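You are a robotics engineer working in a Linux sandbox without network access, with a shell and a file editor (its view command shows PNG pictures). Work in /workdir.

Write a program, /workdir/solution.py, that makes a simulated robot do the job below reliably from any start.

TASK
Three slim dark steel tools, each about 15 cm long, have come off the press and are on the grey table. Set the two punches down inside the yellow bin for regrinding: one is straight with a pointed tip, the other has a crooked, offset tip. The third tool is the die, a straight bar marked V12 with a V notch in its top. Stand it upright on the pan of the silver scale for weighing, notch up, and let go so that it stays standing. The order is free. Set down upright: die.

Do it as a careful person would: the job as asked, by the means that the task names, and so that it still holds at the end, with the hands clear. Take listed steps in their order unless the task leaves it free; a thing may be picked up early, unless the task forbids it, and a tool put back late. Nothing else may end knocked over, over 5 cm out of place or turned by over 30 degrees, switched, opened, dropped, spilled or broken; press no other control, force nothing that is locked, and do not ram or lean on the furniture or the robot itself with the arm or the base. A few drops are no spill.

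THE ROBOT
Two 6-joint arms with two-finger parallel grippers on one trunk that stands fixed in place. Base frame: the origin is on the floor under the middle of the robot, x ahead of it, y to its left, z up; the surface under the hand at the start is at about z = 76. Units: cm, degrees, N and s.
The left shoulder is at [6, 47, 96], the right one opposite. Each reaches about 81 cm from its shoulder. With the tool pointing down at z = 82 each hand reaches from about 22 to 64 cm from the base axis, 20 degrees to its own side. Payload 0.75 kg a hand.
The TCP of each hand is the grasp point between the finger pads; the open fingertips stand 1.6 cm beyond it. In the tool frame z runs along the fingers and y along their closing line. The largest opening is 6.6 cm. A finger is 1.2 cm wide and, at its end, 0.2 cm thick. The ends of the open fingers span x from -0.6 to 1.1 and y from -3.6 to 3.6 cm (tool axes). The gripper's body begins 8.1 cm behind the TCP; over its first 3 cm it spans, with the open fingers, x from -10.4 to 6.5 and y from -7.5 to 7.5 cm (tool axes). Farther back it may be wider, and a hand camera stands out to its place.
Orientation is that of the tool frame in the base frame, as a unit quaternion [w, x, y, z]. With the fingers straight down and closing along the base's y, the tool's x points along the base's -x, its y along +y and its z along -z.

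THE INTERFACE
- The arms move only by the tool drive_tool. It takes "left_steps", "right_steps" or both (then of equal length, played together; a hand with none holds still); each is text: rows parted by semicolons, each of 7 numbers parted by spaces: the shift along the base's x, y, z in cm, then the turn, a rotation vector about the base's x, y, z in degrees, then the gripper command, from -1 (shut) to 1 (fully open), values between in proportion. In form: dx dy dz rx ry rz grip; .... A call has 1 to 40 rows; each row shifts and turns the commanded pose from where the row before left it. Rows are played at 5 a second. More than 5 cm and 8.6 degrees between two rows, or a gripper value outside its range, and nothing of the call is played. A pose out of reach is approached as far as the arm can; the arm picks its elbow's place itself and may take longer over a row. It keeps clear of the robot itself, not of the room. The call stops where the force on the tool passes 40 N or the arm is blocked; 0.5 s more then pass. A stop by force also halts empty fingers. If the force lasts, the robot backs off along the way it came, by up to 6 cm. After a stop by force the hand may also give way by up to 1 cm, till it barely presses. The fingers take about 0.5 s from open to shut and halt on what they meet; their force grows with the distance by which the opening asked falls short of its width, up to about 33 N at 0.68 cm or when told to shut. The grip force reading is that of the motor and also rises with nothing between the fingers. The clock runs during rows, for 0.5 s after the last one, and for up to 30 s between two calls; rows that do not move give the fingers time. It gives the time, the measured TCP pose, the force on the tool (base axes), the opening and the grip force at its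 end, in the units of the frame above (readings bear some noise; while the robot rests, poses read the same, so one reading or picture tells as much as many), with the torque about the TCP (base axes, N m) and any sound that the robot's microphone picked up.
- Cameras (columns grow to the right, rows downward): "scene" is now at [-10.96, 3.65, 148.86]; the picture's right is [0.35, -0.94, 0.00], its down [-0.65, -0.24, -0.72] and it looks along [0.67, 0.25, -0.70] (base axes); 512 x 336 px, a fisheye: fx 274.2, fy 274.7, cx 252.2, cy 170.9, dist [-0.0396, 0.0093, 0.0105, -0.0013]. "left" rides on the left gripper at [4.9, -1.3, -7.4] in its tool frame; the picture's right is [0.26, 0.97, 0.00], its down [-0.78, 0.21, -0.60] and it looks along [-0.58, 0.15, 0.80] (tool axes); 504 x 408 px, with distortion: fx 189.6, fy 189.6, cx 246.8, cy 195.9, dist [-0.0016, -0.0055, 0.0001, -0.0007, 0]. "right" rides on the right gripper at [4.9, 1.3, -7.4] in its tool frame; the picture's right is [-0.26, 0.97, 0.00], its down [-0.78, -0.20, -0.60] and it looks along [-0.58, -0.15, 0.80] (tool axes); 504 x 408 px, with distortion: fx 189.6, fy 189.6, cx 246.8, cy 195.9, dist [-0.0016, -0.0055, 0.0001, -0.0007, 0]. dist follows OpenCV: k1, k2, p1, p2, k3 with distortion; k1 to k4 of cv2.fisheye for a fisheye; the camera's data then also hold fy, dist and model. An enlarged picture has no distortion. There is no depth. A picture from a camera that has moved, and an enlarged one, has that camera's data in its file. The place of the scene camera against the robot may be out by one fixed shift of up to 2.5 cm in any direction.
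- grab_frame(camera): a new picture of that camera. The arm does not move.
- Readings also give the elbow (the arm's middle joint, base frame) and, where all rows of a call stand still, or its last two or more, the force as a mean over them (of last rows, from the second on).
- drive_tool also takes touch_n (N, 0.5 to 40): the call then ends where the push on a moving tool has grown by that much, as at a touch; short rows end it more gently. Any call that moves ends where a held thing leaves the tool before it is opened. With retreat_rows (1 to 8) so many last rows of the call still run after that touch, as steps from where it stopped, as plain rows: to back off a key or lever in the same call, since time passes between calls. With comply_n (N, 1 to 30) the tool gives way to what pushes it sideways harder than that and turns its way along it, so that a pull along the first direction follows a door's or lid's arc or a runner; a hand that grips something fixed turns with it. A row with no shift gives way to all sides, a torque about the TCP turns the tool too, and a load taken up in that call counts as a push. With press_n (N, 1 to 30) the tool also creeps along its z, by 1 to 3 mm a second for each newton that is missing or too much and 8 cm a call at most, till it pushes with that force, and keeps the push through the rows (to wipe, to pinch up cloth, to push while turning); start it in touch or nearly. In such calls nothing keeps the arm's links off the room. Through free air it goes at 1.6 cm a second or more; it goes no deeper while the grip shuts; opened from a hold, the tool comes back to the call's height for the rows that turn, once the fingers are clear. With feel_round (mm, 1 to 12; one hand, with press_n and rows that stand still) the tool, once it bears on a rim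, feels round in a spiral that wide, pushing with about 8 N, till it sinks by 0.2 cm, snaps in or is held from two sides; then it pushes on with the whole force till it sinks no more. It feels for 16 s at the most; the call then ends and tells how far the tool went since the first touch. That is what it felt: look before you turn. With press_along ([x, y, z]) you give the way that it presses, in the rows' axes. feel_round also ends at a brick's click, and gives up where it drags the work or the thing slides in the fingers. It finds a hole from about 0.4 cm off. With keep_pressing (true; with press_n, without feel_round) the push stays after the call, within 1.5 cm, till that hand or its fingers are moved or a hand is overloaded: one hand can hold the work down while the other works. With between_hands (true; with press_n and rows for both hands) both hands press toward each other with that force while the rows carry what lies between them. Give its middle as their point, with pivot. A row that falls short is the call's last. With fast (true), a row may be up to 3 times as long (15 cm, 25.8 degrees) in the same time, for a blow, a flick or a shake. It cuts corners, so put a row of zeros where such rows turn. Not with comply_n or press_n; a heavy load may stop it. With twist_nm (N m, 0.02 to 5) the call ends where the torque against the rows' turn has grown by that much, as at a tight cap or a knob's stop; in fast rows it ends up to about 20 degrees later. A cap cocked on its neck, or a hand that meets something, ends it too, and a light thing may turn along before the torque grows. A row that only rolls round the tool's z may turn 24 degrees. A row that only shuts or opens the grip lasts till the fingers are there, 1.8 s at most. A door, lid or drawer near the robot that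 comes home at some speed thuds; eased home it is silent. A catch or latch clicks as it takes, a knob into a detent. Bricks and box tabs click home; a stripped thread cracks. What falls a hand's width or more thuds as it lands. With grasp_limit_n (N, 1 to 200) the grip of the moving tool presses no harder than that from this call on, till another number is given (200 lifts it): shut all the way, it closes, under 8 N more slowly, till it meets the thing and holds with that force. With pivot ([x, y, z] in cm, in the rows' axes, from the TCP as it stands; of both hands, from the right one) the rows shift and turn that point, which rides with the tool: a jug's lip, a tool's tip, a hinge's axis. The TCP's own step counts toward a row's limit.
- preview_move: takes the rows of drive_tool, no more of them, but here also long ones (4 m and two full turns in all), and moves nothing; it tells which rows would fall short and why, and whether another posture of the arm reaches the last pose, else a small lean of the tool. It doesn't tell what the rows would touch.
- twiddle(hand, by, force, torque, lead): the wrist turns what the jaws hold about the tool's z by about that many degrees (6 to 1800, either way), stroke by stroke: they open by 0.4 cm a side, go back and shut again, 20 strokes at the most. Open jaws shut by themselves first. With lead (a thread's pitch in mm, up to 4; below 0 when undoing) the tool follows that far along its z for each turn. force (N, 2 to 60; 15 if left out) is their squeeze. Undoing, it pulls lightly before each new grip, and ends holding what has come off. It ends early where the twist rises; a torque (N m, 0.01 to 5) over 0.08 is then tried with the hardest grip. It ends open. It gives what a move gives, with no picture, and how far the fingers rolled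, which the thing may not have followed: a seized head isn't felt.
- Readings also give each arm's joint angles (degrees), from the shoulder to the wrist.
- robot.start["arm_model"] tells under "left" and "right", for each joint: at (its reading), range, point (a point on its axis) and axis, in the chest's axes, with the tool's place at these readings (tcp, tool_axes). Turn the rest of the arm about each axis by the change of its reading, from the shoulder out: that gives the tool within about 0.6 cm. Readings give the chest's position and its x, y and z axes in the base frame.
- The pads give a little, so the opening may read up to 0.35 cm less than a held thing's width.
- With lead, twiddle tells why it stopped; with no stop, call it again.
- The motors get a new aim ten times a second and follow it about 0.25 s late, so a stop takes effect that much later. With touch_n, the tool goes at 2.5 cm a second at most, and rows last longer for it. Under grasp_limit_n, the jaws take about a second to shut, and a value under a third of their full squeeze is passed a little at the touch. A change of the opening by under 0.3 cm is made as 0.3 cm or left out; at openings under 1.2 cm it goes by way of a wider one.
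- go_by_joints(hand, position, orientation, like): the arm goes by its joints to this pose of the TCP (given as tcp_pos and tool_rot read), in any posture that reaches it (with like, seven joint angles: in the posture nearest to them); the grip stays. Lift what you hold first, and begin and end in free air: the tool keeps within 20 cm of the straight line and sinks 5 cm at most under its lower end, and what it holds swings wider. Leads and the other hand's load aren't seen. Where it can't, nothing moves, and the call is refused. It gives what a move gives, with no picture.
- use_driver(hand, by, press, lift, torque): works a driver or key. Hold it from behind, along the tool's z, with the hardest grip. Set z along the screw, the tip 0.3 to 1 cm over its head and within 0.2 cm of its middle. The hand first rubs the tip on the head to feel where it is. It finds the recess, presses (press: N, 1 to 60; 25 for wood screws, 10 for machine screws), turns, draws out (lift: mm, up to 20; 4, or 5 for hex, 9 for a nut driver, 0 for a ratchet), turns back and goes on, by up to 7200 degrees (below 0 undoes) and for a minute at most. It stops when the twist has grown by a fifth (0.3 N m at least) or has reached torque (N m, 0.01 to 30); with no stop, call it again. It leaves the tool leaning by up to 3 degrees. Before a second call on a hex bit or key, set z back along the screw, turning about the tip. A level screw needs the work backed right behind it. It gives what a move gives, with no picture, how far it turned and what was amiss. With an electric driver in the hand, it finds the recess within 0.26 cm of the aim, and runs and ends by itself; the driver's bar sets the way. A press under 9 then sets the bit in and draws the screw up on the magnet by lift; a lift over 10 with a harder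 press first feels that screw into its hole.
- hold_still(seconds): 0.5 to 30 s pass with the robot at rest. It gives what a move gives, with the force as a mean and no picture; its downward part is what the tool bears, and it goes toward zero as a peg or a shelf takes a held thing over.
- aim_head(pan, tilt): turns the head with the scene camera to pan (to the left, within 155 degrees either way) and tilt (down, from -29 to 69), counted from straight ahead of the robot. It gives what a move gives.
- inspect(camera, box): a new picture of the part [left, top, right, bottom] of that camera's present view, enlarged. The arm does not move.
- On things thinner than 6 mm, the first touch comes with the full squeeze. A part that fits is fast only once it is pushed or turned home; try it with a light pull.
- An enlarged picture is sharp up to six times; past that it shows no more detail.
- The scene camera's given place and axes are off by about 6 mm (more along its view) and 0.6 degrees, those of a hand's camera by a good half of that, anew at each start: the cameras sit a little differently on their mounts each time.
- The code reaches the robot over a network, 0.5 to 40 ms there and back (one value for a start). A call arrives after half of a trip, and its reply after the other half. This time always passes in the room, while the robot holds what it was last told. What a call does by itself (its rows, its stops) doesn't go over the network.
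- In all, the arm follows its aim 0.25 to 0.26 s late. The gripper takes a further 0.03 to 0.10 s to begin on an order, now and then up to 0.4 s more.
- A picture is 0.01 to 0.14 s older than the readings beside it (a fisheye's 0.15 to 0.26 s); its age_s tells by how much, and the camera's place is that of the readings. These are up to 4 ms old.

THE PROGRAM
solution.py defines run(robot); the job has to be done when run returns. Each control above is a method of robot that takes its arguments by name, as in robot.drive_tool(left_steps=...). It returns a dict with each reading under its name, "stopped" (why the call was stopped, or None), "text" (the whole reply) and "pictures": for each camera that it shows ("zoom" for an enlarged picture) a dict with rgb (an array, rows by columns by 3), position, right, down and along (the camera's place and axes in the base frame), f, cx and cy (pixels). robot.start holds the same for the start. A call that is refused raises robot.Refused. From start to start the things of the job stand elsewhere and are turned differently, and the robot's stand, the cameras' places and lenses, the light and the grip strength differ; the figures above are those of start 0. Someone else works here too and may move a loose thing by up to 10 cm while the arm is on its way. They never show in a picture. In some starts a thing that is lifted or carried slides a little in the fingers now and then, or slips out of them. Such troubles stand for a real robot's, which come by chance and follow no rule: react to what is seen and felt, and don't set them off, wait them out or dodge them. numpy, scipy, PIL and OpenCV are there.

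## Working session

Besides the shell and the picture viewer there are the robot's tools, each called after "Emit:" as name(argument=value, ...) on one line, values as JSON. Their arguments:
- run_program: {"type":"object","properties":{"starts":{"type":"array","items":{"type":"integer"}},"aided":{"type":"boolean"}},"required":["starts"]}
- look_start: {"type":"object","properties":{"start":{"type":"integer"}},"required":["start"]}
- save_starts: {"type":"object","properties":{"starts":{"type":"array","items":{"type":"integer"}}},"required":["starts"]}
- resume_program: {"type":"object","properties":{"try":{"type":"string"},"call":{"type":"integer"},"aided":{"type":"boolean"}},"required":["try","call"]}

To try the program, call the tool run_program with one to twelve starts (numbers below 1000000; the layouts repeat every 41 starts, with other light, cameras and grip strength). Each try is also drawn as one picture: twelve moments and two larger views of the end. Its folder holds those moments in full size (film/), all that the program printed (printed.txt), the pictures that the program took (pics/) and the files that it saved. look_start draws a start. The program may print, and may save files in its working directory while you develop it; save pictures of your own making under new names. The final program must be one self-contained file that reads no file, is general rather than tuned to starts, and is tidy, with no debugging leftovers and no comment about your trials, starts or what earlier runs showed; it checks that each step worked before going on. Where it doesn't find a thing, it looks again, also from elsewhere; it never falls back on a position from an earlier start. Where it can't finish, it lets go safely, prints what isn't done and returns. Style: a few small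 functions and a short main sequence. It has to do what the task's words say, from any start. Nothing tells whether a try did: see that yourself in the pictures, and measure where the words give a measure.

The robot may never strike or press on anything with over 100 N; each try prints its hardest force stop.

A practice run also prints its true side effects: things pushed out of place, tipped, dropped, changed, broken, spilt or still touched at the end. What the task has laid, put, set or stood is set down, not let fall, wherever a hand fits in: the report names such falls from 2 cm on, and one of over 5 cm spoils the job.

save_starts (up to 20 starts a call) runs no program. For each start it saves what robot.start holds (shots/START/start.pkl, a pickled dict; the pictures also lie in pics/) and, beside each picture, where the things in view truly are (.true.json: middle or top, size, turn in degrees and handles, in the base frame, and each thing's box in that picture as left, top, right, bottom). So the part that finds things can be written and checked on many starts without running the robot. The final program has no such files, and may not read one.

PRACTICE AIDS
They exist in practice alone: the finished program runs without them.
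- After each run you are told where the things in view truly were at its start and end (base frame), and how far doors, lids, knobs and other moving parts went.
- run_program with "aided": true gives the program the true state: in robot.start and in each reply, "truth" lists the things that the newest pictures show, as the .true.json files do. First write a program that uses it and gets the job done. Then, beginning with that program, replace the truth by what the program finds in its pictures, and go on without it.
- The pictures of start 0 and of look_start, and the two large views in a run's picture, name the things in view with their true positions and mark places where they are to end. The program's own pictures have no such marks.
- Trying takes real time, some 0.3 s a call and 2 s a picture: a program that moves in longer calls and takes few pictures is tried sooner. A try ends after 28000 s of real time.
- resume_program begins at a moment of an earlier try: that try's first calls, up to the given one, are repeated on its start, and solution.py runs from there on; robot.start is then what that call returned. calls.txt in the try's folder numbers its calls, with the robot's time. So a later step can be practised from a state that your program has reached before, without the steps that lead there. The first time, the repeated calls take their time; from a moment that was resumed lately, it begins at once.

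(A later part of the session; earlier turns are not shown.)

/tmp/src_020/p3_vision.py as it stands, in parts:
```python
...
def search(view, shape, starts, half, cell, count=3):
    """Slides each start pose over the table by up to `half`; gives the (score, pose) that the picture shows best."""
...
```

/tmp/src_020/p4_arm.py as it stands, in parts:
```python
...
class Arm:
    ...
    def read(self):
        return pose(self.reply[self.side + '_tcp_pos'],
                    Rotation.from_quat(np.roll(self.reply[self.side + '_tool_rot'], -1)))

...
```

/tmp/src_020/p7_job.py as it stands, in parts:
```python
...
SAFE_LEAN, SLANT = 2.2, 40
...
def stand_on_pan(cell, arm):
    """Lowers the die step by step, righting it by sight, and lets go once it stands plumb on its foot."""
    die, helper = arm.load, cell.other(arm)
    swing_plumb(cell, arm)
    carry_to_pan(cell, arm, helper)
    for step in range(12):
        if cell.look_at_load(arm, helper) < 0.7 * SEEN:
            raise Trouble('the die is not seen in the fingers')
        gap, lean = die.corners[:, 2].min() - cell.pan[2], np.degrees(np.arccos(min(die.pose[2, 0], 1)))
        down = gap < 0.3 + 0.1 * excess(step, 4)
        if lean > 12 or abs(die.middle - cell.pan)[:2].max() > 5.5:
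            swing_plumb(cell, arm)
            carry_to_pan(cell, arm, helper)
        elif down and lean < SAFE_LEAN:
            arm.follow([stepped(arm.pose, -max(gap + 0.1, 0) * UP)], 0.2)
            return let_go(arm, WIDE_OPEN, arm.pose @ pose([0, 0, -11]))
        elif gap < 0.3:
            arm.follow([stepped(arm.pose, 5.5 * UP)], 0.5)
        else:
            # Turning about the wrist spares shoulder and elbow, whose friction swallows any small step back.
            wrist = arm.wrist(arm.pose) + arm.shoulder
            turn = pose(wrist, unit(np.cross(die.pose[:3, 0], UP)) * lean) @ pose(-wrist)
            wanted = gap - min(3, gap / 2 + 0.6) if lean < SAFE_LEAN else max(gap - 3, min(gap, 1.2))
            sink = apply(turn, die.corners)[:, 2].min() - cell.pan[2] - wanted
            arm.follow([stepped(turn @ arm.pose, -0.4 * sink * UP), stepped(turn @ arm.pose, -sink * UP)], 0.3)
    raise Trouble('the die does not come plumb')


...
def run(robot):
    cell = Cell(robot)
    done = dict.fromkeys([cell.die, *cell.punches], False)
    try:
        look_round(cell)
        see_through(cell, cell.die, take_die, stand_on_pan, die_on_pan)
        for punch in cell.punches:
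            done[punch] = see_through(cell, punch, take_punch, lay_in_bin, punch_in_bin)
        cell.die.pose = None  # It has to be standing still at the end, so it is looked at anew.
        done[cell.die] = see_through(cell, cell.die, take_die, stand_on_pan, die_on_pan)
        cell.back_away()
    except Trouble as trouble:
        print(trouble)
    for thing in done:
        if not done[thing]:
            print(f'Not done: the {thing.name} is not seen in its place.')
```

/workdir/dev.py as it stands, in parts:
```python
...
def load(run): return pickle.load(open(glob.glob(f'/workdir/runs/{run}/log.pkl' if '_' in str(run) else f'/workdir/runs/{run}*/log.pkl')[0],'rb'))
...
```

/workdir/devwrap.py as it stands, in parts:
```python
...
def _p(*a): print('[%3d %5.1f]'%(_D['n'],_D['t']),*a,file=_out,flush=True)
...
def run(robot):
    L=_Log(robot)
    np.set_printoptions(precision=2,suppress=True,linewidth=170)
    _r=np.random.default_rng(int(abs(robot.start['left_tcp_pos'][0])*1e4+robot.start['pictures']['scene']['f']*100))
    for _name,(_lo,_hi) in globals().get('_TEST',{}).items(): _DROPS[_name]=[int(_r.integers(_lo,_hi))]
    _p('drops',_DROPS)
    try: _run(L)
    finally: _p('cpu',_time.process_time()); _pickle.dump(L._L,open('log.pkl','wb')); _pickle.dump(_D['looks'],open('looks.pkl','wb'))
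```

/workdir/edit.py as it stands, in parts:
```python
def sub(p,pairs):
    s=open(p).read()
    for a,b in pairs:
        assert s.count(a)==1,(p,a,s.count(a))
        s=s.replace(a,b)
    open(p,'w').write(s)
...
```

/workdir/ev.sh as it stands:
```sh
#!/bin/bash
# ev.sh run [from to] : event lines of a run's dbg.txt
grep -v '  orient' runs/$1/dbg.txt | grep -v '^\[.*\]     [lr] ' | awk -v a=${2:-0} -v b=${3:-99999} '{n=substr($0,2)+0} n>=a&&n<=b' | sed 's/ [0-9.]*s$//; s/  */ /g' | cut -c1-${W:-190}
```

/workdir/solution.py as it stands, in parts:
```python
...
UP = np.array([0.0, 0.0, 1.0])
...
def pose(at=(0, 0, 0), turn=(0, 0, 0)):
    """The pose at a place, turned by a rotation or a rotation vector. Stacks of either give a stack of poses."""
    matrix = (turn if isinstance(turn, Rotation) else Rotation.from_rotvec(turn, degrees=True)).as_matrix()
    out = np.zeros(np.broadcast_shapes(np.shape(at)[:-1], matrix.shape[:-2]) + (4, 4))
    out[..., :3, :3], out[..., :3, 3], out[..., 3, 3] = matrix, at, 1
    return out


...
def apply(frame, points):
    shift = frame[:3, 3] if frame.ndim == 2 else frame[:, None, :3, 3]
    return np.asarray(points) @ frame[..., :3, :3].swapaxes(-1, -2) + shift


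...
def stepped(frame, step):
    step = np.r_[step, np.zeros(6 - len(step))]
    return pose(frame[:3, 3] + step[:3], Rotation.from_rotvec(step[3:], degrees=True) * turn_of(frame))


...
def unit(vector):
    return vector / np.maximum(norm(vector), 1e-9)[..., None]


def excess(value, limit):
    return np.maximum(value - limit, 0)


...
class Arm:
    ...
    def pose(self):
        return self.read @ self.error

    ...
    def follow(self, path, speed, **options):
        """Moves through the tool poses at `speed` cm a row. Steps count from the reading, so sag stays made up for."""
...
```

```bash
cd /workdir && W=200 ./ev.sh 020_start75 | head -90
```

```text
[ 0 0.0] drops {'die': [9], 'straight punch': [12], 'offset punch': [9]}
[ 12 8.8] search_for True 0.80 bin at [37.8 13.2 76. ] az -17 lean 90.0 low 76.00 | TRUE [40.0, 11.1, 82.2] yaw 73.0 tilt 0 low 76.0
[ 13 8.8] search_for True 0.83 scale at [ 61.7 -13.4 76. ] az 0 lean 90.0 low 77.30 | TRUE [64.8, -15.0, 77.8] yaw -90.0 tilt None low 0
[ 27 8.8] search_for True 0.84 die at [ 46.4 -12.5 83.5] az 126 lean 0.0 low 76.00 ax [0. 0.] | TRUE [46.3, -13.3, 83.5] yaw -144.0 tilt 0 low 76.0
[ 29 8.8] search_for True 0.66 straight punch at [36.1 31.2 76.8] az 90 lean 90.0 low 76.00 | TRUE [36.0, 31.0, 76.7] yaw -90.0 tilt 90 low 76.0
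[ 31 8.8] search_for True 0.67 offset punch at [ 31.8 -14.5 76.7] az -90 lean 90.0 low 76.00 | TRUE [31.5, -14.0, 76.7] yaw -171.0 tilt 90 low 76.0
[ 31 8.8] >> pick right die 
[ 38 43.1] look_at True 0.74 [0.74] die at [ 46.6 -13.5 83.5] az 121 lean 0.0 low 76.00 ax [0. 0.] | TRUE [46.3, -13.3, 83.5] yaw -144.0 tilt 0 low 76.0 [ 0. 0.1 0. -0.2 -1. -1.4]
[ 43 46.2] look_at True 0.72 [0.72, 0.73] die at [ 46.6 -13.7 83.5] az 126 lean 0.0 low 76.00 ax [0. 0.] | TRUE [46.3, -13.3, 83.5] yaw -144.0 tilt 0 low 76.0 [ 0.1 -0. -0. -0.2 -0.8 -1.1]
[ 47 54.3] >> stand_on_pan right
[ 47 54.3] >> swing_plumb right
[ 47 54.3] >> carry_to_pan right left
[ 47 54.3] DROP on purpose
[ 48 59.1] !! TROUBLE the die left the fingers
[ 48 59.1] !! TROUBLE the die left the fingers
[ 48 59.1] >> die_on_pan die
[ 65 70.3] search_for True 0.68 die at [ 41.2 -23.3 76.7] az -159 lean 90.0 low 76.00 | TRUE [40.8, -22.6, 76.7] yaw 16.0 tilt 90 low 76.0
[ 65 70.3] >> pick right die 
[ 72 97.5] look_at True 0.60 [0.6, 0.85] die at [ 41. -22.9 76.7] az -159 lean 90.0 low 76.00 | TRUE [40.8, -22.6, 76.7] yaw 16.0 tilt 90 low 76.0 [ 0.1 -0.2 0. 0.8 -1.2 -0.7]
[ 77 100.4] look_at True 0.62 [0.62, 0.81] die at [ 40.9 -22.8 76.7] az -159 lean 90.0 low 76.00 | TRUE [40.8, -22.6, 76.7] yaw 16.0 tilt 90 low 76.0 [ 0. -0.1 -0.3 1.6 -2.1 -1.4]
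[ 83 107.0] look_at True 0.64 [0.64, 0.79] die at [ 40.8 -22.7 76.7] az -159 lean 90.0 low 76.00 | TRUE [40.8, -22.6, 76.7] yaw 16.0 tilt 90 low 76.0 [ 0.1 -0. -0.2 2.7 -2.5 -0.9]
[ 89 111.2] look_at_load 0.76 0.72 [0.67, 0.68] die at [ 40. -23.2 79.3] az -160 lean 68.8 low 75.85 | TRUE [40.0, -23.0, 79.4] yaw -157.0 tilt 69 low 76.0 [ 0. -0. -0.3 2. -1. -1.7]
[ 89 111.2] >> stand_on_pan right
[ 89 111.2] >> swing_plumb right
[ 90 115.5] !! TROUBLE the die left the fingers
[ 90 115.5] !! TROUBLE the die left the fingers
[ 90 115.5] >> die_on_pan die
[107 128.3] search_for True 0.72 die at [ 41.9 -22.1 76.7] az 26 lean 90.0 low 76.00 | TRUE [41.7, -21.5, 76.7] yaw -76.0 tilt 90 low 76.0
[107 128.3] >> pick right die 
[114 153.0] look_at True 0.47 [0.47, 0.84] die at [ 41.7 -22. 76.7] az 26 lean 90.0 low 76.00 | TRUE [41.7, -21.5, 76.7] yaw -76.0 tilt 90 low 76.0 [ 0.2 -0. -0.3 0.3 -0.2 -0.6]
[119 156.1] look_at True 0.44 [0.44, 0.83] die at [ 41.6 -22. 76.7] az 26 lean 90.0 low 76.00 | TRUE [41.7, -21.5, 76.7] yaw -76.0 tilt 90 low 76.0 [ 0. 0. -0.4 0.4 -0.3 -0.8]
[125 162.3] look_at True 0.57 [0.57, 0.8] die at [ 41.9 -21.8 76.7] az 26 lean 90.0 low 76.00 | TRUE [41.7, -21.5, 76.7] yaw -76.0 tilt 90 low 76.0 [ 0. -0. -0.4 0.4 -0.2 -0.8]
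[131 166.8] look_at_load 0.68 0.68 [0.48, 0.67] die at [ 40.8 -22.5 78.5] az 24 lean 78.2 low 76.20 | TRUE [40.6, -22.3, 78.4] yaw -153.0 tilt 77 low 76.0 [-0. -0. -0.2 -0. -0.1 -0.5]
[131 166.8] >> stand_on_pan right
[131 166.8] >> swing_plumb right
[132 171.3] !! TROUBLE the die left the fingers
[132 171.3] !! TROUBLE the die left the fingers
[132 171.3] >> die_on_pan die
[149 180.5] search_for True 0.66 die at [ 39.8 -25.4 76.8] az -124 lean 90.0 low 76.00 | TRUE [39.5, -24.8, 76.7] yaw 120.0 tilt 90 low 76.0
[149 180.5] >> pick right die 
[156 210.2] look_at True 0.63 [0.63, 0.83] die at [ 39.7 -25.1 76.8] az -124 lean 90.0 low 76.00 | TRUE [39.5, -24.8, 76.7] yaw 120.0 tilt 90 low 76.0 [ 0. -0.2 0.5 0.5 -1.4 -0.2]
[161 213.4] look_at True 0.68 [0.68, 0.81] die at [ 39.6 -24.9 76.8] az -123 lean 90.0 low 76.00 | TRUE [39.5, -24.8, 76.7] yaw 120.0 tilt 90 low 76.0 [ 0.1 -0.1 0.1 1.7 -1.9 -0.4]
[167 219.2] look_at True 0.64 [0.64, 0.77] die at [ 39.5 -24.9 76.8] az -123 lean 90.0 low 76.00 | TRUE [39.5, -24.8, 76.7] yaw 120.0 tilt 90 low 76.0 [ 0.1 -0. -0.3 3.2 -0.5 -0.4]
[173 223.3] look_at_load 0.77 0.75 [0.67, 0.71] die at [ 38.4 -25.3 79.4] az -123 lean 68.8 low 75.99 | TRUE [38.5, -25.1, 79.4] yaw -130.0 tilt 69 low 75.9 [ 0. 0. -0.2 2. 0.1 -0.9]
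[173 223.3] >> stand_on_pan right
[173 223.3] >> swing_plumb right
[174 227.3] !! TROUBLE the die left the fingers
[174 227.3] !! TROUBLE the die left the fingers
[174 227.3] >> die_on_pan die
[191 240.3] search_for True 0.68 die at [ 40. -26. 76.7] az 59 lean 90.0 low 76.00 | TRUE [39.7, -25.3, 76.7] yaw -3.0 tilt 90 low 76.0
[191 240.3] >> pick right die 
[198 261.9] look_at True 0.42 [0.42, 0.84] die at [ 40. -25.8 76.8] az 59 lean 90.0 low 76.00 | TRUE [39.7, -25.3, 76.7] yaw -3.0 tilt 90 low 76.0 [-0. 0.1 -0.3 -0.1 -1.1 -1.2]
[203 265.1] look_at True 0.54 [0.54, 0.82] die at [ 40. -25.7 76.8] az 59 lean 90.0 low 76.00 | TRUE [39.7, -25.3, 76.7] yaw -3.0 tilt 90 low 76.0 [ 0.1 0.1 -0.3 -0. -0.5 -1.1]
[210 272.4] look_at True 0.57 [0.57, 0.79] die at [ 40. -25.6 76.8] az 59 lean 90.0 low 76.00 | TRUE [39.7, -25.3, 76.7] yaw -3.0 tilt 90 low 76.0 [ 0.1 -0.1 -0.4 0.5 -0.2 -0.9]
[216 277.1] look_at_load 0.73 0.62 [0.62, 0.69] die at [ 39.5 -25.9 79.2] az 58 lean 71.3 low 76.03 | TRUE [39.2, -25.7, 79.1] yaw -118.0 tilt 71 low 76.0 [ 0.1 0.1 -0.3 -0.2 -0.7 -1.3]
[216 277.1] >> stand_on_pan right
[216 277.1] >> swing_plumb right
[217 282.6] !! TROUBLE the die left the fingers
[217 282.6] !! TROUBLE the die left the fingers
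[217 282.6] >> die_on_pan die
[234 291.8] search_for True 0.64 die at [ 28.8 -27.4 76.8] az -163 lean 90.0 low 76.00 | TRUE [28.6, -26.9, 76.7] yaw 102.0 tilt 90 low 76.0
[234 291.8] >> pick right die 
[241 321.0] look_at True 0.62 [0.62, 0.79] die at [ 28.8 -27.4 76.8] az -163 lean 90.0 low 76.00 | TRUE [28.6, -26.9, 76.7] yaw 102.0 tilt 90 low 76.0 [ 0. -0. 0.3 -0.6 -0.6 -0.6]
[246 323.7] look_at True 0.64 [0.64, 0.71] die at [ 28.7 -27.2 76.7] az -163 lean 90.0 low 76.00 | TRUE [28.6, -26.9, 76.7] yaw 102.0 tilt 90 low 76.0 [ 0. -0.1 -0.1 0.6 -1.3 -1.2]
[252 329.6] look_at True 0.69 [0.69, 0.71] die at [ 28.7 -27.1 76.7] az -163 lean 90.0 low 76.00 | TRUE [28.6, -26.9, 76.7] yaw 102.0 tilt 90 low 76.0 [ 0. -0.1 -0.3 2.4 -1.7 -1.1]
[258 333.7] look_at_load 0.77 0.74 [0.68, 0.69] die at [ 27.9 -27.6 79.7] az -162 lean 65.7 low 75.94 | TRUE [27.9, -27.3, 79.8] yaw 17.0 tilt 66 low 76.0 [ 0.1 -0. -0.4 2. -1.4 -1.4]
[258 333.7] >> stand_on_pan right
[258 333.7] >> swing_plumb right
[259 340.9] !! TROUBLE the die left the fingers
[259 340.9] !! TROUBLE the die left the fingers
[259 340.9] >> die_on_pan die
[276 352.1] search_for True 0.73 die at [ 40.5 -29.1 76.7] az 2 lean 90.0 low 76.00 | TRUE [40.2, -28.4, 76.7] yaw -117.0 tilt 90 low 76.0
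[276 352.1] >> pick right die 
[283 377.0] look_at True 0.47 [0.47, 0.83] die at [ 40.2 -29. 76.7] az 2 lean 90.0 low 76.00 | TRUE [40.2, -28.4, 76.7] yaw -117.0 tilt 90 low 76.0 [ 0.1 -0. 0.2 -0.6 0.2 -0.2]
[288 380.1] look_at True 0.57 [0.57, 0.82] die at [ 40.2 -28.9 76.7] az 3 lean 90.0 low 76.00 | TRUE [40.2, -28.4, 76.7] yaw -117.0 tilt 90 low 76.0 [ 0. 0. -0.2 -1.2 -0.2 -0.7]
[294 386.6] look_at True 0.63 [0.63, 0.77] die at [ 40.1 -28.7 76.7] az 2 lean 90.0 low 76.00 | TRUE [40.2, -28.4, 76.7] yaw -117.0 tilt 90 low 76.0 [ 0. 0. -0.3 -1.7 -0.2 -1.1]
[300 390.9] look_at_load 0.71 0.65 [0.53, 0.68] die at [ 39.7 -29. 78.9] az -0 lean 72.6 low 75.96 | TRUE [39.6, -28.8, 79.1] yaw -175.0 tilt 71 low 76.0 [-0. -0. -0.5 0.2 -0.6 -0.2]
[300 390.9] >> stand_on_pan right
[300 390.9] >> swing_plumb right
[307 402.6] look_at_load 0.70 0.66 [0.63, 0.63] die at [ 39.6 -24.5 89.6] az 101 lean 3.6 low 82.07 ax [-3.5 -0.7] | TRUE [39.5, -24.2, 89.1] yaw -170.0 tilt 6 low 81.6 [ 0. 0. -0.4 1.1 0.5 -0. ]
[307 402.6] >> carry_to_pan right left
[318 416.8] look_at_load 0.84 0.82 [0.78, 0.66, 0.76] die at [ 63.1 -17.1 88.5] az 121 lean 1.8 low 80.95 ax [-1.7 -0.6] | TRUE [63.2, -16.6, 88.4] yaw -152.0 tilt 2 low 80.8 [-0. -0.3 0. 0.8 -0.1 0.1
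[324 421.6] look_at_load 0.85 0.82 [0.79, 0.67, 0.76] die at [ 62.7 -17.3 86.9] az 120 lean 0.6 low 79.41 ax [-0.6 -0.1] | TRUE [62.7, -16.8, 86.8] yaw -152.0 tilt 1 low 79.3 [-0. -0.3 0. 0.8 -0.1 -0.
[330 425.4] look_at_load 0.85 0.84 [0.78, 0.71, 0.73] die at [ 62.7 -17.3 85.2] az 120 lean 0.4 low 77.71 ax [-0.2 -0.4] | TRUE [62.5, -16.8, 85.3] yaw -152.0 tilt 1 low 77.8 [ 0.1 -0.4 -0.1 1.2 -0.5 
[331 428.5] >> let_go right 
[333 433.7] >> die_on_pan die
[349 441.1] search_for True 0.79 die at [ 63. -17.4 85.3] az -61 lean 0.0 low 77.80 ax [-0. 0.] | TRUE [62.6, -16.8, 85.3] yaw -152.0 tilt 0 low 77.8
[349 441.1] >> pick left straight punch 
[356 461.6] look_at True 0.71 [0.71, 0.83] straight punch at [36.2 31.2 76.7] az 90 lean 90.0 low 76.00 | TRUE [36.0, 31.0, 76.7] yaw -90.0 tilt 90 low 76.0 [-0.1 -0.1 0.6 1. -0.4 1.6]
[361 465.2] look_at True 0.75 [0.75, 0.8] straight punch at [36.2 30.9 76.7] az 90 lean 90.0 low 76.00 | TRUE [36.0, 31.0, 76.7] yaw -90.0 tilt 90 low 76.0 [ 0. 0.2 0.3 0.2 -2. 1.9]
```

```bash
cd /workdir && grep -v '  orient' runs/020_start75/dbg.txt | awk '{n=substr($0,2)+0} (n>=78&&n<=91)||(n>=126&&n<=132)||(n>=295&&n<=307)' | sed 's/  */ /g' | cut -c1-230 | head -40; echo; grep -v '  orient' runs/020_start51/dbg.txt | awk '{n=substr($0,2)+0} (n>=77&&n<=81)||(n>=138&&n<=233)' | grep -v look_at | sed 's/  */ /g' | cut -c1-230 | head -60
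```

```text
[ 78 102.6] r 4 d [-0.1 0.1 -2.2 -0.8 1. 0.7] at [ 36. -24.6 80. ] q [ 119. -4. 36. -160.] F [-3. -2. 5.] w 6.6 0.1 
[ 79 107.0] r 18 d [ 0. 0. -2.7 0. 0. 0. ] at [ 36.2 -24.4 77.6] q [ 119. -5. 31. -160.] F [2. 0. 3.] w 6.58 0.0 STOP stopped in row 18 (right hand): the force on the tool changed by as much as was asked; the 
[ 83 107.0] look_at True 0.64 [0.64, 0.79] die at [ 40.8 -22.7 76.7] az -159 lean 90.0 low 76.00 | TRUE [40.8, -22.6, 76.7] yaw 16.0 tilt 90 low 76.0 [ 0.1 -0. -0.2 2.7 -2.5 -0.9] 0.8s
[ 84 109.1] r 3 d [0. 0. 0. 0. 0. 0.] at [ 36.2 -24.4 77.6] q [ 119. -5. 31. -160.] F [2. 2. 1.] w 3.56 19.8 
[ 85 111.2] r 8 d [0. 0. 5.5 0. 0. 0. ] at [ 35.6 -24.9 81.7] q [ 118. -4. 41. -161.] F [ -1. -0. -16.] w 3.56 19.9 
[ 89 111.2] look_at_load 0.76 0.72 [0.67, 0.68] die at [ 40. -23.2 79.3] az -160 lean 68.8 low 75.85 | TRUE [40.0, -23.0, 79.4] yaw -157.0 tilt 69 low 76.0 [ 0. -0. -0.3 2. -1. -1.7] 1.3s
[ 89 111.2] >> stand_on_pan right
[ 89 111.2] >> swing_plumb right
[ 90 115.5] r 40 d [ 2.4 -0.5 19.6 17.2 17.6 -126.1] at [ 36.3 -24.3 95.6] q [ 106. -3. 66. -163.] F [4. 2. 4.] w 0.0 14.4 STOP stopped in row 9 (right hand): the held thing left the tool; the commanded pose is now the 
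[ 90 115.5] !! TROUBLE the die left the fingers
[ 90 115.5] !! TROUBLE the die left the fingers
[ 90 115.5] >> die_on_pan die
[ 91 117.2] r 3 d [0. 0. 0. 0. 0. 0.] at [ 36.3 -24.3 95.6] q [ 106. -3. 66. -163.] F [3. 2. 2.] w 3.61 0.1 
[126 164.7] r 3 d [0. 0. 0. 0. 0. 0.] at [ 46.3 -20.2 77.6] q [84. -0. 55. 8.] F [4. 0. 9.] w 3.56 19.9 
[127 166.8] r 8 d [0. 0. 5.5 0. 0. 0. ] at [ 45.2 -20.4 80.1] q [84. 0. 62. 8.] F [ -1. -2. -14.] w 3.56 20.2 
[131 166.8] look_at_load 0.68 0.68 [0.48, 0.67] die at [ 40.8 -22.5 78.5] az 24 lean 78.2 low 76.20 | TRUE [40.6, -22.3, 78.4] yaw -153.0 tilt 77 low 76.0 [-0. -0. -0.2 -0. -0.1 -0.5] 1.5s
[131 166.8] >> stand_on_pan right
[131 166.8] >> swing_plumb right
[132 171.3] r 31 d [ -5.6 -4.8 13.1 28.9 -31.8 35.7] at [ 46. -19.7 95.4] q [68. 0. 86. 8.] F [2. 2. 1.] w 0.0 15.8 STOP stopped in row 10 (right hand): the held thing left the tool; the commanded pose is now th 
[132 171.3] !! TROUBLE the die left the fingers
[132 171.3] !! TROUBLE the die left the fingers
[132 171.3] >> die_on_pan die
[295 388.8] r 3 d [0. 0. 0. 0. 0. 0.] at [ 45.2 -28.6 77.9] q [115. -17. 23. 40.] F [-1. -2. -0.] w 3.54 20.3 
[296 390.9] r 8 d [0. 0. 5.5 0. 0. 0. ] at [ 44.4 -29. 81.6] q [114. -13. 32. 36.] F [ -2. -2. -16.] w 3.54 20.6 
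[300 390.9] look_at_load 0.71 0.65 [0.53, 0.68] die at [ 39.7 -29. 78.9] az -0 lean 72.6 low 75.96 | TRUE [39.6, -28.8, 79.1] yaw -175.0 tilt 71 low 76.0 [-0. -0. -0.5 0.2 -0.6 -0.2] 1.3s
[300 390.9] >> stand_on_pan right
[300 390.9] >> swing_plumb right
[301 398.4] r 28 d [ -5.9 4. 12.2 -2.4 -23.6 6.7] at [ 39.5 -24.4 95.8] q [126. -48. 34. 70.] F [0. 2. 2.] w 3.52 19.7 
[302 400.5] r 8 d [0. 0. 0. 0. 0. 0.] at [ 39.5 -24.4 95.7] q [126. -48. 33. 70.] F [0. 2. 1.] w 3.52 8.4 
[303 402.6] r 8 d [0. 0. 0. 0. 0. 0.] at [ 39.5 -24.5 95.6] q [126. -48. 33. 70.] F [ 0. 0. -0.] w 3.5 19.4 
[307 402.6] look_at_load 0.70 0.66 [0.63, 0.63] die at [ 39.6 -24.5 89.6] az 101 lean 3.6 low 82.07 ax [-3.5 -0.7] | TRUE [39.5, -24.2, 89.1] yaw -170.0 tilt 6 low 81.6 [ 0. 0. -0.4 1.1 0.5 -0. ] 1.5s
[307 402.6] >> carry_to_pan right left

[ 77 100.5] r 5 d [ 0.5 -0.1 -2.9 0.2 1.3 -0.1] at [ 43.2 -37.8 78.6] q [127. 60. 28. 46.] F [-10. -0. 6.] w 6.59 0.1 
[ 78 101.2] r 1 d [ 0.4 -0.2 0.1 0.1 -0.5 0.1] at [ 43.8 -38. 78.6] q [126. 59. 28. 45.] F [-10. 0. 6.] w 6.59 0.0 
[ 79 103.0] r 17 d [ 0. 0. -2.5 0. 0. 0. ] at [ 43.8 -38. 78.2] q [126. 61. 28. 44.] F [-3. -0. -0.] w 6.54 0.0 STOP stopped in row 6 (right hand): the force on the tool changed by as much as was asked; the 
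[ 80 104.6] r 14 d [ 0. 0. -2.1 0. 0. 0. ] at [ 43.8 -38. 78.2] q [126. 61. 28. 43.] F [-0. -0. 3.] w 6.59 0.0 STOP stopped in row 5 (right hand): the force on the tool changed by as much as was asked; the 
[ 81 106.6] r 14 d [ 0. 0. -2.1 0. 0. 0. ] at [ 43.9 -37.9 78.2] q [126. 62. 28. 42.] F [ 0. -0. 4.] w 6.59 0.0 STOP stopped in row 7 (right hand): the force on the tool changed by as much as was asked; the 
[ 81 106.6] !! TROUBLE the right hand does not get down
[ 81 106.6] >> pick right die 
[138 154.5] >> stand_on_pan right
[138 154.5] >> swing_plumb right
[138 154.5] >> carry_to_pan right left
[139 164.4] r 40 d [ 14. 19.7 13.4 -30.5 -34.2 106.9] at [ 57.4 -18.5 95.8] q [63. -5. 61. 19.] F [-21. -12. -8.] w 3.58 19.1 
[140 166.6] r 8 d [ 5.9 3.3 0. 5.8 -15.7 29.1] at [ 63.5 -15.1 95.3] q [ 58. 18. 46. -26.] F [-24. -11. -7.] w 3.58 19.8 
[141 167.7] l 3 d [0. 0. 0. 0. 0. 0.] at [ 30.3 46.9 106.4] q [110. 0. 92. -3.] F [-0. 0. -0.] w 6.59 0.0 
[142 174.5] l 31 d [ 16.9 -43.3 -4.4 -29.2 -27.5 -46.6] at [ 46.9 3.9 101.3] q [73. 1. 46. -4.] F [-14. 14. -3.] w 6.59 0.1 
[150 174.5] >> swing_plumb right
[150 174.5] >> carry_to_pan right left
[151 178.9] r 5 d [ 0.5 -1.3 0.4 9.5 -9.9 15.6] at [ 64.4 -16.3 95. ] q [ 64. 51. 42. -69.] F [12. 5. -4.] w 3.55 19.1 
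[152 180.1] l 3 d [0. 0. 0. 0. 0. 0.] at [ 47. 3.8 101.4] q [73. 1. 46. -4.] F [-9. 9. -2.] w 6.59 0.0 
[153 180.8] l 1 d [ 1.4 -1.4 0.1 0. -1.4 0.4] at [ 48.4 2.5 101.3] q [68. -1. 46. -2.] F [-15. 16. -6.] w 6.59 0.0 
[162 187.3] r 15 d [ 0.6 0.8 -2.8 4.1 -3.2 0. ] at [ 64.9 -15.5 93.7] q [ 68. 65. 38. -84.] F [3. 1. 1.] w 3.55 19.3 
[168 192.5] r 12 d [ 0.3 0.7 -1.5 4.4 -1.6 0. ] at [ 65.1 -14.8 92.1] q [ 70. 78. 36. -96.] F [3. 1. 1.] w 3.55 19.3 
[174 197.4] r 10 d [ 0.3 0.6 -0.2 4.1 -2.4 0. ] at [ 65.6 -14.3 91.7] q [ 70. 89. 37. -106.] F [-0. 0. -0.] w 3.55 18.5 
[180 202.3] r 10 d [ 0.2 0.5 -0.2 4.4 -2.1 0. ] at [ 65.8 -13.9 91.4] q [ 71. 99. 39. -115.] F [3. 2. 0.] w 3.55 19.2 
[186 207.1] r 10 d [ 0.2 0.4 -0.3 4.4 -2.4 0. ] at [ 65.9 -13.5 90.8] q [ 71. 108. 42. -123.] F [-8. -3. 1.] w 3.55 18.8 
[192 212.1] r 12 d [0. 0. 5.5 0. 0. 0. ] at [ 65.8 -13.6 90.8] q [ 70. 102. 40. -114.] F [ 18. 4. -23.] w 3.55 18.8 
[198 216.1] r 12 d [0. 0. 5.5 0. 0. 0. ] at [ 65.8 -13.5 90.8] q [ 69. 97. 40. -109.] F [4. 1. 0.] w 3.55 19.2 STOP stopped in row 7 (right hand): the force on the tool passed its limit at 40 N (the reading 
[204 220.8] r 12 d [0. 0. 5.5 0. 0. 0. ] at [ 65.5 -13.8 90.9] q [ 68. 89. 40. -99.] F [ 11. 2. -21.] w 3.55 19.3 
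[210 225.2] r 12 d [0. 0. 5.5 0. 0. 0. ] at [ 65.8 -13.7 91.5] q [ 66. 83. 40. -91.] F [ 4. -0. -2.] w 3.55 19.1 STOP stopped in row 9 (right hand): the force on the tool passed its limit at 40 N (the reading 
[215 225.2] >> swing_plumb right
[216 229.4] r 32 d [-27.6 -12.8 1.9 -26.7 7.9 5.5] at [ 65.5 -13.8 91.6] q [ 63. 73. 42. -79.] F [-10. -3. -0.] w 3.55 18.9 STOP stopped in row 8 (right hand): the force on the tool passed its limit at 40 N (the reading 
[217 232.5] r 40 d [-19.7 -10.8 9.7 -17.9 3.7 1.4] at [ 65.8 -13.7 92.6] q [ 61. 73. 42. -78.] F [ 0. 0. -2.] w 3.55 19.0 STOP stopped in row 13 (right hand): the force on the tool passed its limit at 40 N (the readin 
[218 237.1] r 40 d [-8.7 -4.8 8.7 -7.6 2.7 0.1] at [ 65.8 -13.5 92.9] q [ 62. 77. 42. -82.] F [-5. -0. -1.] w 3.55 19.3 STOP stopped in row 19 (right hand): the force on the tool passed its limit at 40 N (the readin 
[218 237.1] !! TROUBLE the right arm was stopped on its way
[218 237.1] !! TROUBLE the right arm was stopped on its way
[218 237.1] >> stand_on_pan right
[218 237.1] >> swing_plumb right
[219 239.2] r 33 d [-27.6 -13. 0.5 -27.1 5. 5.3] at [ 65.6 -13.5 92.8] q [ 62. 76. 43. -82.] F [ 5. 1. -1.] w 3.55 18.5 STOP stopped in row 8 (right hand): the force on the tool passed its limit at 40 N (the reading 
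[220 242.4] r 40 d [-19.3 -10.7 8.4 -19. 4.8 0.8] at [ 65.8 -13.3 93.5] q [ 62. 78. 43. -83.] F [1. 2. 0.] w 3.55 18.9 STOP stopped in row 13 (right hand): the force on the tool passed its limit at 40 N (the readin 
[221 246.7] r 40 d [-9. -5. 7.7 -8.5 3.7 -0.1] at [ 65.9 -13.3 93.9] q [ 62. 80. 43. -85.] F [-8. -2. -1.] w 3.55 19.1 STOP stopped in row 19 (right hand): the force on the tool passed its limit at 40 N (the readin 
[221 246.7] !! TROUBLE the right arm was stopped on its way
[221 246.7] !! TROUBLE the right arm was stopped on its way
[221 246.7] >> stand_on_pan right
[221 246.7] >> swing_plumb right
[222 248.8] r 32 d [-27.7 -13.3 -0.5 -28.9 6.1 4.6] at [ 65.5 -13.4 93.3] q [ 63. 79. 43. -83.] F [ 5. 1. -0.] w 3.55 19.2 STOP stopped in row 8 (right hand): the force on the tool passed its limit at 40 N (the reading 
[223 252.1] r 40 d [-20.7 -11.5 8. -21.9 5. 0.9] at [ 65.3 -13.4 93.1] q [ 62. 77. 44. -80.] F [1. 0. 1.] w 3.55 19.6 STOP stopped in row 13 (right hand): the force on the tool passed its limit at 40 N (the readin 
[224 256.6] r 40 d [-8.6 -4.8 8.1 -8.4 2.8 0.1] at [ 65.4 -13.3 93.7] q [ 62. 78. 44. -81.] F [-0. -0. -1.] w 3.55 18.5 STOP stopped in row 19 (right hand): the force on the tool passed its limit at 40 N (the readin 
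[224 256.6] !! TROUBLE the right arm was stopped on its way
[224 256.6] !! TROUBLE the right arm was stopped on its way
[224 256.6] >> stand_on_pan right
[224 256.6] >> swing_plumb right
[225 258.7] r 32 d [-27.3 -13.2 -0.4 -29.2 3.1 5.3] at [ 65. -13.5 93. ] q [ 62. 75. 45. -77.] F [-3. -1. 1.] w 3.55 18.3 STOP stopped in row 8 (right hand): the force on the tool passed its limit at 40 N (the reading 
[226 261.6] r 40 d [-20.1 -11.3 8.3 -21.5 1.8 1.8] at [ 65. -13.4 93.3] q [ 62. 76. 45. -78.] F [-5. -2. -0.] w 3.55 19.2 STOP stopped in row 12 (right hand): the force on the tool passed its limit at 40 N (the readin 
[227 266.0] r 40 d [-9.1 -5.1 8. -9.2 2.5 0.2] at [ 65. -13.3 93.6] q [ 62. 77. 45. -78.] F [-7. -2. -0.] w 3.55 18.9 STOP stopped in row 18 (right hand): the force on the tool passed its limit at 40 N (the readin 
[227 266.0] !! TROUBLE the right arm was stopped on its way
[227 266.0] !! TROUBLE the right arm was stopped on its way
[227 266.0] >> put_back right
[228 268.1] r 40 d [ -22.7 -18.9 7.7 17.4 78.4 -121.9] at [ 65. -13.2 93.3] q [ 62. 76. 45. -77.] F [ 4. 2. -0.] w 3.55 19.1 STOP stopped in row 7 (right hand): the force on the tool passed its limit at 40 N (the reading 
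[229 271.3] r 40 d [-12.2 -6.9 7.9 -9.7 42.2 -59.9] at [ 65.1 -13.4 93.5] q [ 62. 76. 45. -76.] F [-10. -3. -1.] w 3.55 19.2 STOP stopped in row 12 (right hand): the force on the tool passed its limit at 40 N (the readin 
[230 276.1] r 40 d [ -5.6 -3.1 7.7 -8.1 18.2 -27.9] at [ 65.1 -13.5 93.4] q [ 62. 75. 45. -73.] F [-3. -1. -1.] w 3.55 19.4 STOP stopped in row 19 (right hand): the force on the tool passed its limit at 40 N (the readin 
[231 282.0] r 27 d [ 0. 0. -5.4 0. 0. 0. ] at [ 65.4 -13.6 90.3] q [ 63. 81. 44. -79.] F [ 2. 0. -1.] w 3.55 19.2 STOP stopped in row 27 (right hand): the force on the tool changed by as much as was asked; the 
```

```bash
cd /workdir && ls runs/020_start51 | head -60 | tr '\n' ' '; ls runs/020_start51/film; python3 - <<'E'
import pickle,numpy as np
L=pickle.load(open('runs/020_start51/log.pkl','rb'))
for i in (186,192,198,204,216,228):
    n,k,o=L[i]
    print(i,n,{a:o[a] for a in ('right_tcp_pos','right_tool_rot','right_joint angles','right_elbow','right_torque','right_ft_force','left_tcp_pos','left_ft_force')})
    print('   ',(o['stopped'] or '')[:400])
E
```

```text
calls.txt dbg.txt film film.png log.pkl looks.pkl o027_orient.jpg o029_orient.jpg o031_orient.jpg o038_look_at.jpg o043_look_at.jpg o064_orient.jpg o071_look_at.jpg o076_look_at.jpg o087_look_at.jpg o093_look_at.jpg o103_look_at.jpg o109_look_at.jpg o120_look_at.jpg o126_look_at.jpg o132_look_at.jpg o138_look_at_load.jpg o150_look_at_load.jpg o161_look_at_load.jpg o167_look_at_load.jpg o173_look_at_load.jpg o179_look_at_load.jpg o185_look_at_load.jpg o191_look_at_load.jpg o197_look_at_load.jpg o203_look_at_load.jpg o209_look_at_load.jpg o215_look_at_load.jpg o249_orient.jpg o290_look_at.jpg o295_look_at.jpg o301_look_at.jpg o309_look_in_bin.jpg o325_orient.jpg o332_look_at.jpg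 o337_look_at.jpg o343_look_at.jpg o350_look_at_load.jpg o356_look_at_load.jpg o361_look_at_load.jpg o369_look_in_bin.jpg o375_look_at.jpg o380_look_at.jpg o386_look_at.jpg o394_look_in_bin.jpg o410_orient.jpg o418_look_at.jpg o423_look_at.jpg o430_look_at.jpg o438_look_at_load.jpg o445_look_at_load.jpg o450_look_at_load.jpg o458_look_in_bin.jpg o474_orient.jpg o486_orient.jpg 00_0s.png
01_26s.png
02_56s.png
03_100s.png
04_128s.png
05_164s.png
06_208s.png
07_262s.png
08_341s.png
09_466s.png
10_594s.png
11_745s.png
186 drive_tool {'right_tcp_pos': [65.91, -13.51, 90.84], 'right_tool_rot': [0.545, -0.376, 0.681, 0.315], 'right_joint angles': [18.6, 50.3, 0.0, 70.9, 108.1, 41.7, -122.7], 'right_elbow': [31.5, -38.41, 110.61], 'right_torque': [-0.33, 0.05, -0.1], 'right_ft_force': [-7.6, -2.8, 1.1], 'left_tcp_pos': [48.48, 2.26, 101.31], 'left_ft_force': [-3.3, 4.2, 0.7]}
    
192 drive_tool {'right_tcp_pos': [65.77, -13.57, 90.78], 'right_tool_rot': [0.515, -0.37, 0.704, 0.321], 'right_joint angles': [18.6, 49.6, 0.0, 70.0, 101.6, 40.3, -113.8], 'right_elbow': [31.29, -38.51, 110.89], 'right_torque': [0.26, -0.06, 0.28], 'right_ft_force': [17.6, 4.5, -23.4], 'left_tcp_pos': [48.48, 2.25, 101.27], 'left_ft_force': [-1.9, 3.4, -0.1]}
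    
198 drive_tool {'right_tcp_pos': [65.76, -13.51, 90.8], 'right_tool_rot': [0.5, -0.371, 0.713, 0.322], 'right_joint angles': [18.6, 49.5, 0.0, 68.9, 97.3, 39.8, -108.9], 'right_elbow': [31.3, -38.5, 111.01], 'right_torque': [-0.28, 0.0, -0.06], 'right_ft_force': [4.4, 1.1, 0.1], 'left_tcp_pos': [48.4, 2.32, 101.17], 'left_ft_force': [-6.6, 7.3, -4.3]}
    stopped in row 7 (right hand): the force on the tool passed its limit at 40 N (the readings are from after the stop); the commanded pose is now the measured one
204 drive_tool {'right_tcp_pos': [65.53, -13.78, 90.87], 'right_tool_rot': [0.467, -0.365, 0.736, 0.327], 'right_joint angles': [18.4, 48.7, 0.0, 67.9, 89.3, 39.7, -98.7], 'right_elbow': [31.09, -38.6, 111.3], 'right_torque': [0.19, 0.03, 0.18], 'right_ft_force': [10.9, 2.4, -20.7], 'left_tcp_pos': [48.44, 2.27, 101.19], 'left_ft_force': [4.0, -4.1, 3.2]}
    
216 drive_tool {'right_tcp_pos': [65.49, -13.82, 91.56], 'right_tool_rot': [0.411, -0.363, 0.77, 0.326], 'right_joint angles': [18.4, 48.5, 0.0, 62.7, 73.2, 41.5, -79.3], 'right_elbow': [31.09, -38.7, 111.41], 'right_torque': [-0.18, -0.01, 0.2], 'right_ft_force': [-9.9, -3.4, -0.1], 'left_tcp_pos': [48.46, 2.24, 101.11], 'left_ft_force': [9.7, -9.9, 6.9]}
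    stopped in row 8 (right hand): the force on the tool passed its limit at 40 N (the readings are from after the stop); the commanded pose is now the measured one
228 drive_tool {'right_tcp_pos': [64.95, -13.25, 93.33], 'right_tool_rot': [0.404, -0.341, 0.764, 0.371], 'right_joint angles': [18.1, 47.9, 0.0, 62.4, 76.5, 44.9, -77.1], 'right_elbow': [30.91, -38.82, 111.7], 'right_torque': [-0.24, -0.09, -0.03], 'right_ft_force': [3.8, 1.6, -0.4], 'left_tcp_pos': [48.39, 2.25, 100.96], 'left_ft_force': [0.3, -0.2, 0.7]}
    stopped in row 7 (right hand): the force on the tool passed its limit at 40 N (the readings are from after the stop); the commanded pose is now the measured one
```

View /workdir/runs/020_start51/film/06_208s.png

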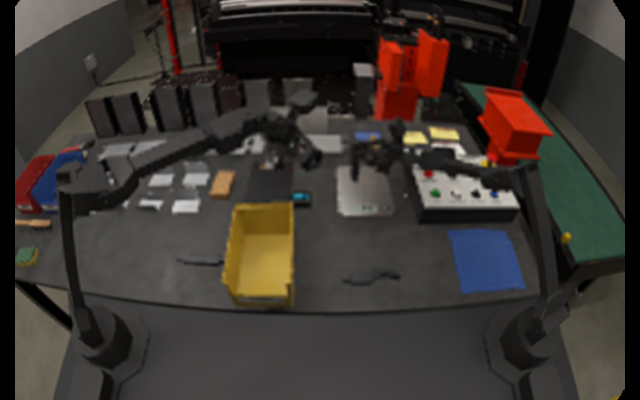

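View /workdir/runs/020_start51/film/07_262s.png

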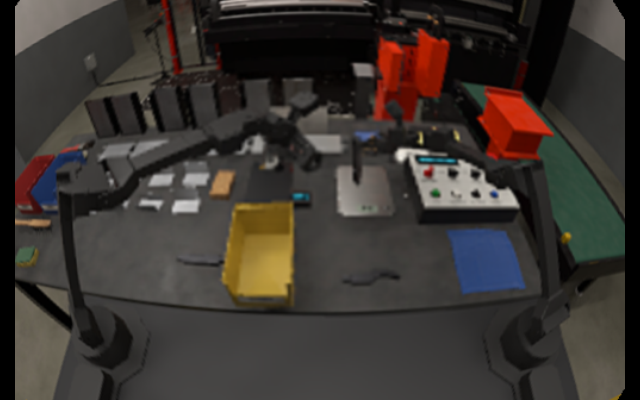

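```bash
cd /workdir && cat > t29.py <<'E'
import re,glob,sys
for d in sorted(glob.glob('runs/*')):
    if d.split('/')[1][:3]<sys.argv[1]: continue
    try: T=open(d+'/dbg.txt').read().split('\n')
    except: continue
    seq=[];on=False;lying=False
    for l in T:
        if '>> carry_to_pan' in l: on=True; seq.append('|')
        if '>> let_go' in l or 'TROUBLE' in l: on=False
        m=re.search(r'look_at_load.* die at .*lean ([\d.]+) low ([\d.]+)',l)
        if m and on: seq.append('%s/%.1f'%(m[1],float(m[2])-77.8))
        if m and float(m[1])>40: lying=True
    if len([s for s in seq if s!='|'])>int(sys.argv[2]) or lying: print(d[5:],'L' if lying else ' ',' '.join(seq))
E
python3 t29.py 016 4 | cut -c1-200 | head -40; ls runs | grep -c '^01[6-9]'
```

```text
017_start34   | | 3.5/6.5 1.1/4.0 0.3/1.4 3.0/-0.2 1.3/1.4 0.7/1.3 0.8/0.5 0.2/0.2
017_start35 L | | 2.3/3.3 0.6/1.7 0.2/0.2
017_start36 L | | 2.1/3.7 1.8/-0.2
017_start37 L | | 4.0/1.9 0.6/1.7 0.3/0.0
019_start54   | 6.5/6.9 4.1/3.7 3.4/1.0 1.6/1.0 1.5/-0.3
020_start51 L | | 13.8/4.1 | 5.2/3.7 4.7/2.5 4.8/0.9 4.9/0.6 5.0/0.4 5.9/-0.2 7.1/-0.3 9.3/-0.2 11.3/-0.3 13.7/0.4
020_start56   | | 10.1/7.0 1.3/4.7 0.6/1.9 0.3/0.5 0.4/-0.2
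020_start73 L | | 2.6/4.7 0.5/1.8 0.2/0.4 0.3/-0.2
020_start75 L | | 1.8/3.2 0.6/1.6 0.4/-0.1
42
```

```bash
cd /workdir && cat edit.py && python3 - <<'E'
from edit import *
sub('src/p7_job.py',[
("""        down = gap < 0.3 + 0.1 * excess(step, 4)
""","""        down, righting = gap < 0.3 + 0.1 * excess(step, 4), unit(np.cross(die.pose[:3, 0], UP)) * lean
"""),
("""        elif gap < 0.3:
            arm.follow([stepped(arm.pose, 5.5 * UP)], 0.5)
""","""        elif gap < 0.3:
            foot = apply(die.pose, [-7.5, 0, 0])
            arm.follow([stepped(pose(foot, righting) @ pose(-foot) @ arm.pose, -0.1 * UP)], 0.2)
"""),
("""            turn = pose(wrist, unit(np.cross(die.pose[:3, 0], UP)) * lean) @ pose(-wrist)
            wanted = gap - min(3, gap / 2 + 0.6) if lean < SAFE_LEAN else max(gap - 3, min(gap, 1.2))
""","""            turn = pose(wrist, righting) @ pose(-wrist)
            wanted = gap - min(3, gap / 2 + 0.6) if lean < SAFE_LEAN or step > 2 else max(gap - 3, min(gap, 1.2))
""")])
E
./mk.sh dev && python3 - <<'E'
s=open('/workdir/solution.py').read()
# experiment: land the die crooked on purpose, die only
s=s.replace("turn = pose(wrist, righting) @ pose(-wrist)","turn = pose(wrist, unit(np.cross(die.pose[:3, 0], _AIM)) * np.degrees(np.arccos(min(1, die.pose[:3, 0] @ _AIM)))) @ pose(-wrist)")
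s=s.replace("if lean < SAFE_LEAN or step > 2 else","if True else")
s=s.replace("        for punch in cell.punches:\n            done[punch] =","        for punch in ():\n            done[punch] =")
s=s.replace("    _p('drops',_DROPS)","    _p('drops',_DROPS); _a=_r.uniform(0,6.28); globals()['_AIM']=unit(np.array([.08*np.cos(_a),.08*np.sin(_a),1])); _p('aim',_AIM)")
open('/workdir/solution.py','w').write(s)
E
```

```text
def sub(p,pairs):
    s=open(p).read()
    for a,b in pairs:
        assert s.count(a)==1,(p,a,s.count(a))
        s=s.replace(a,b)
    open(p,'w').write(s)
def between(p,a,b,new):
    s=open(p).read(); i=s.index(a); j=s.index(b,i) if b else len(s); open(p,'w').write(s[:i]+new+s[j:])
```

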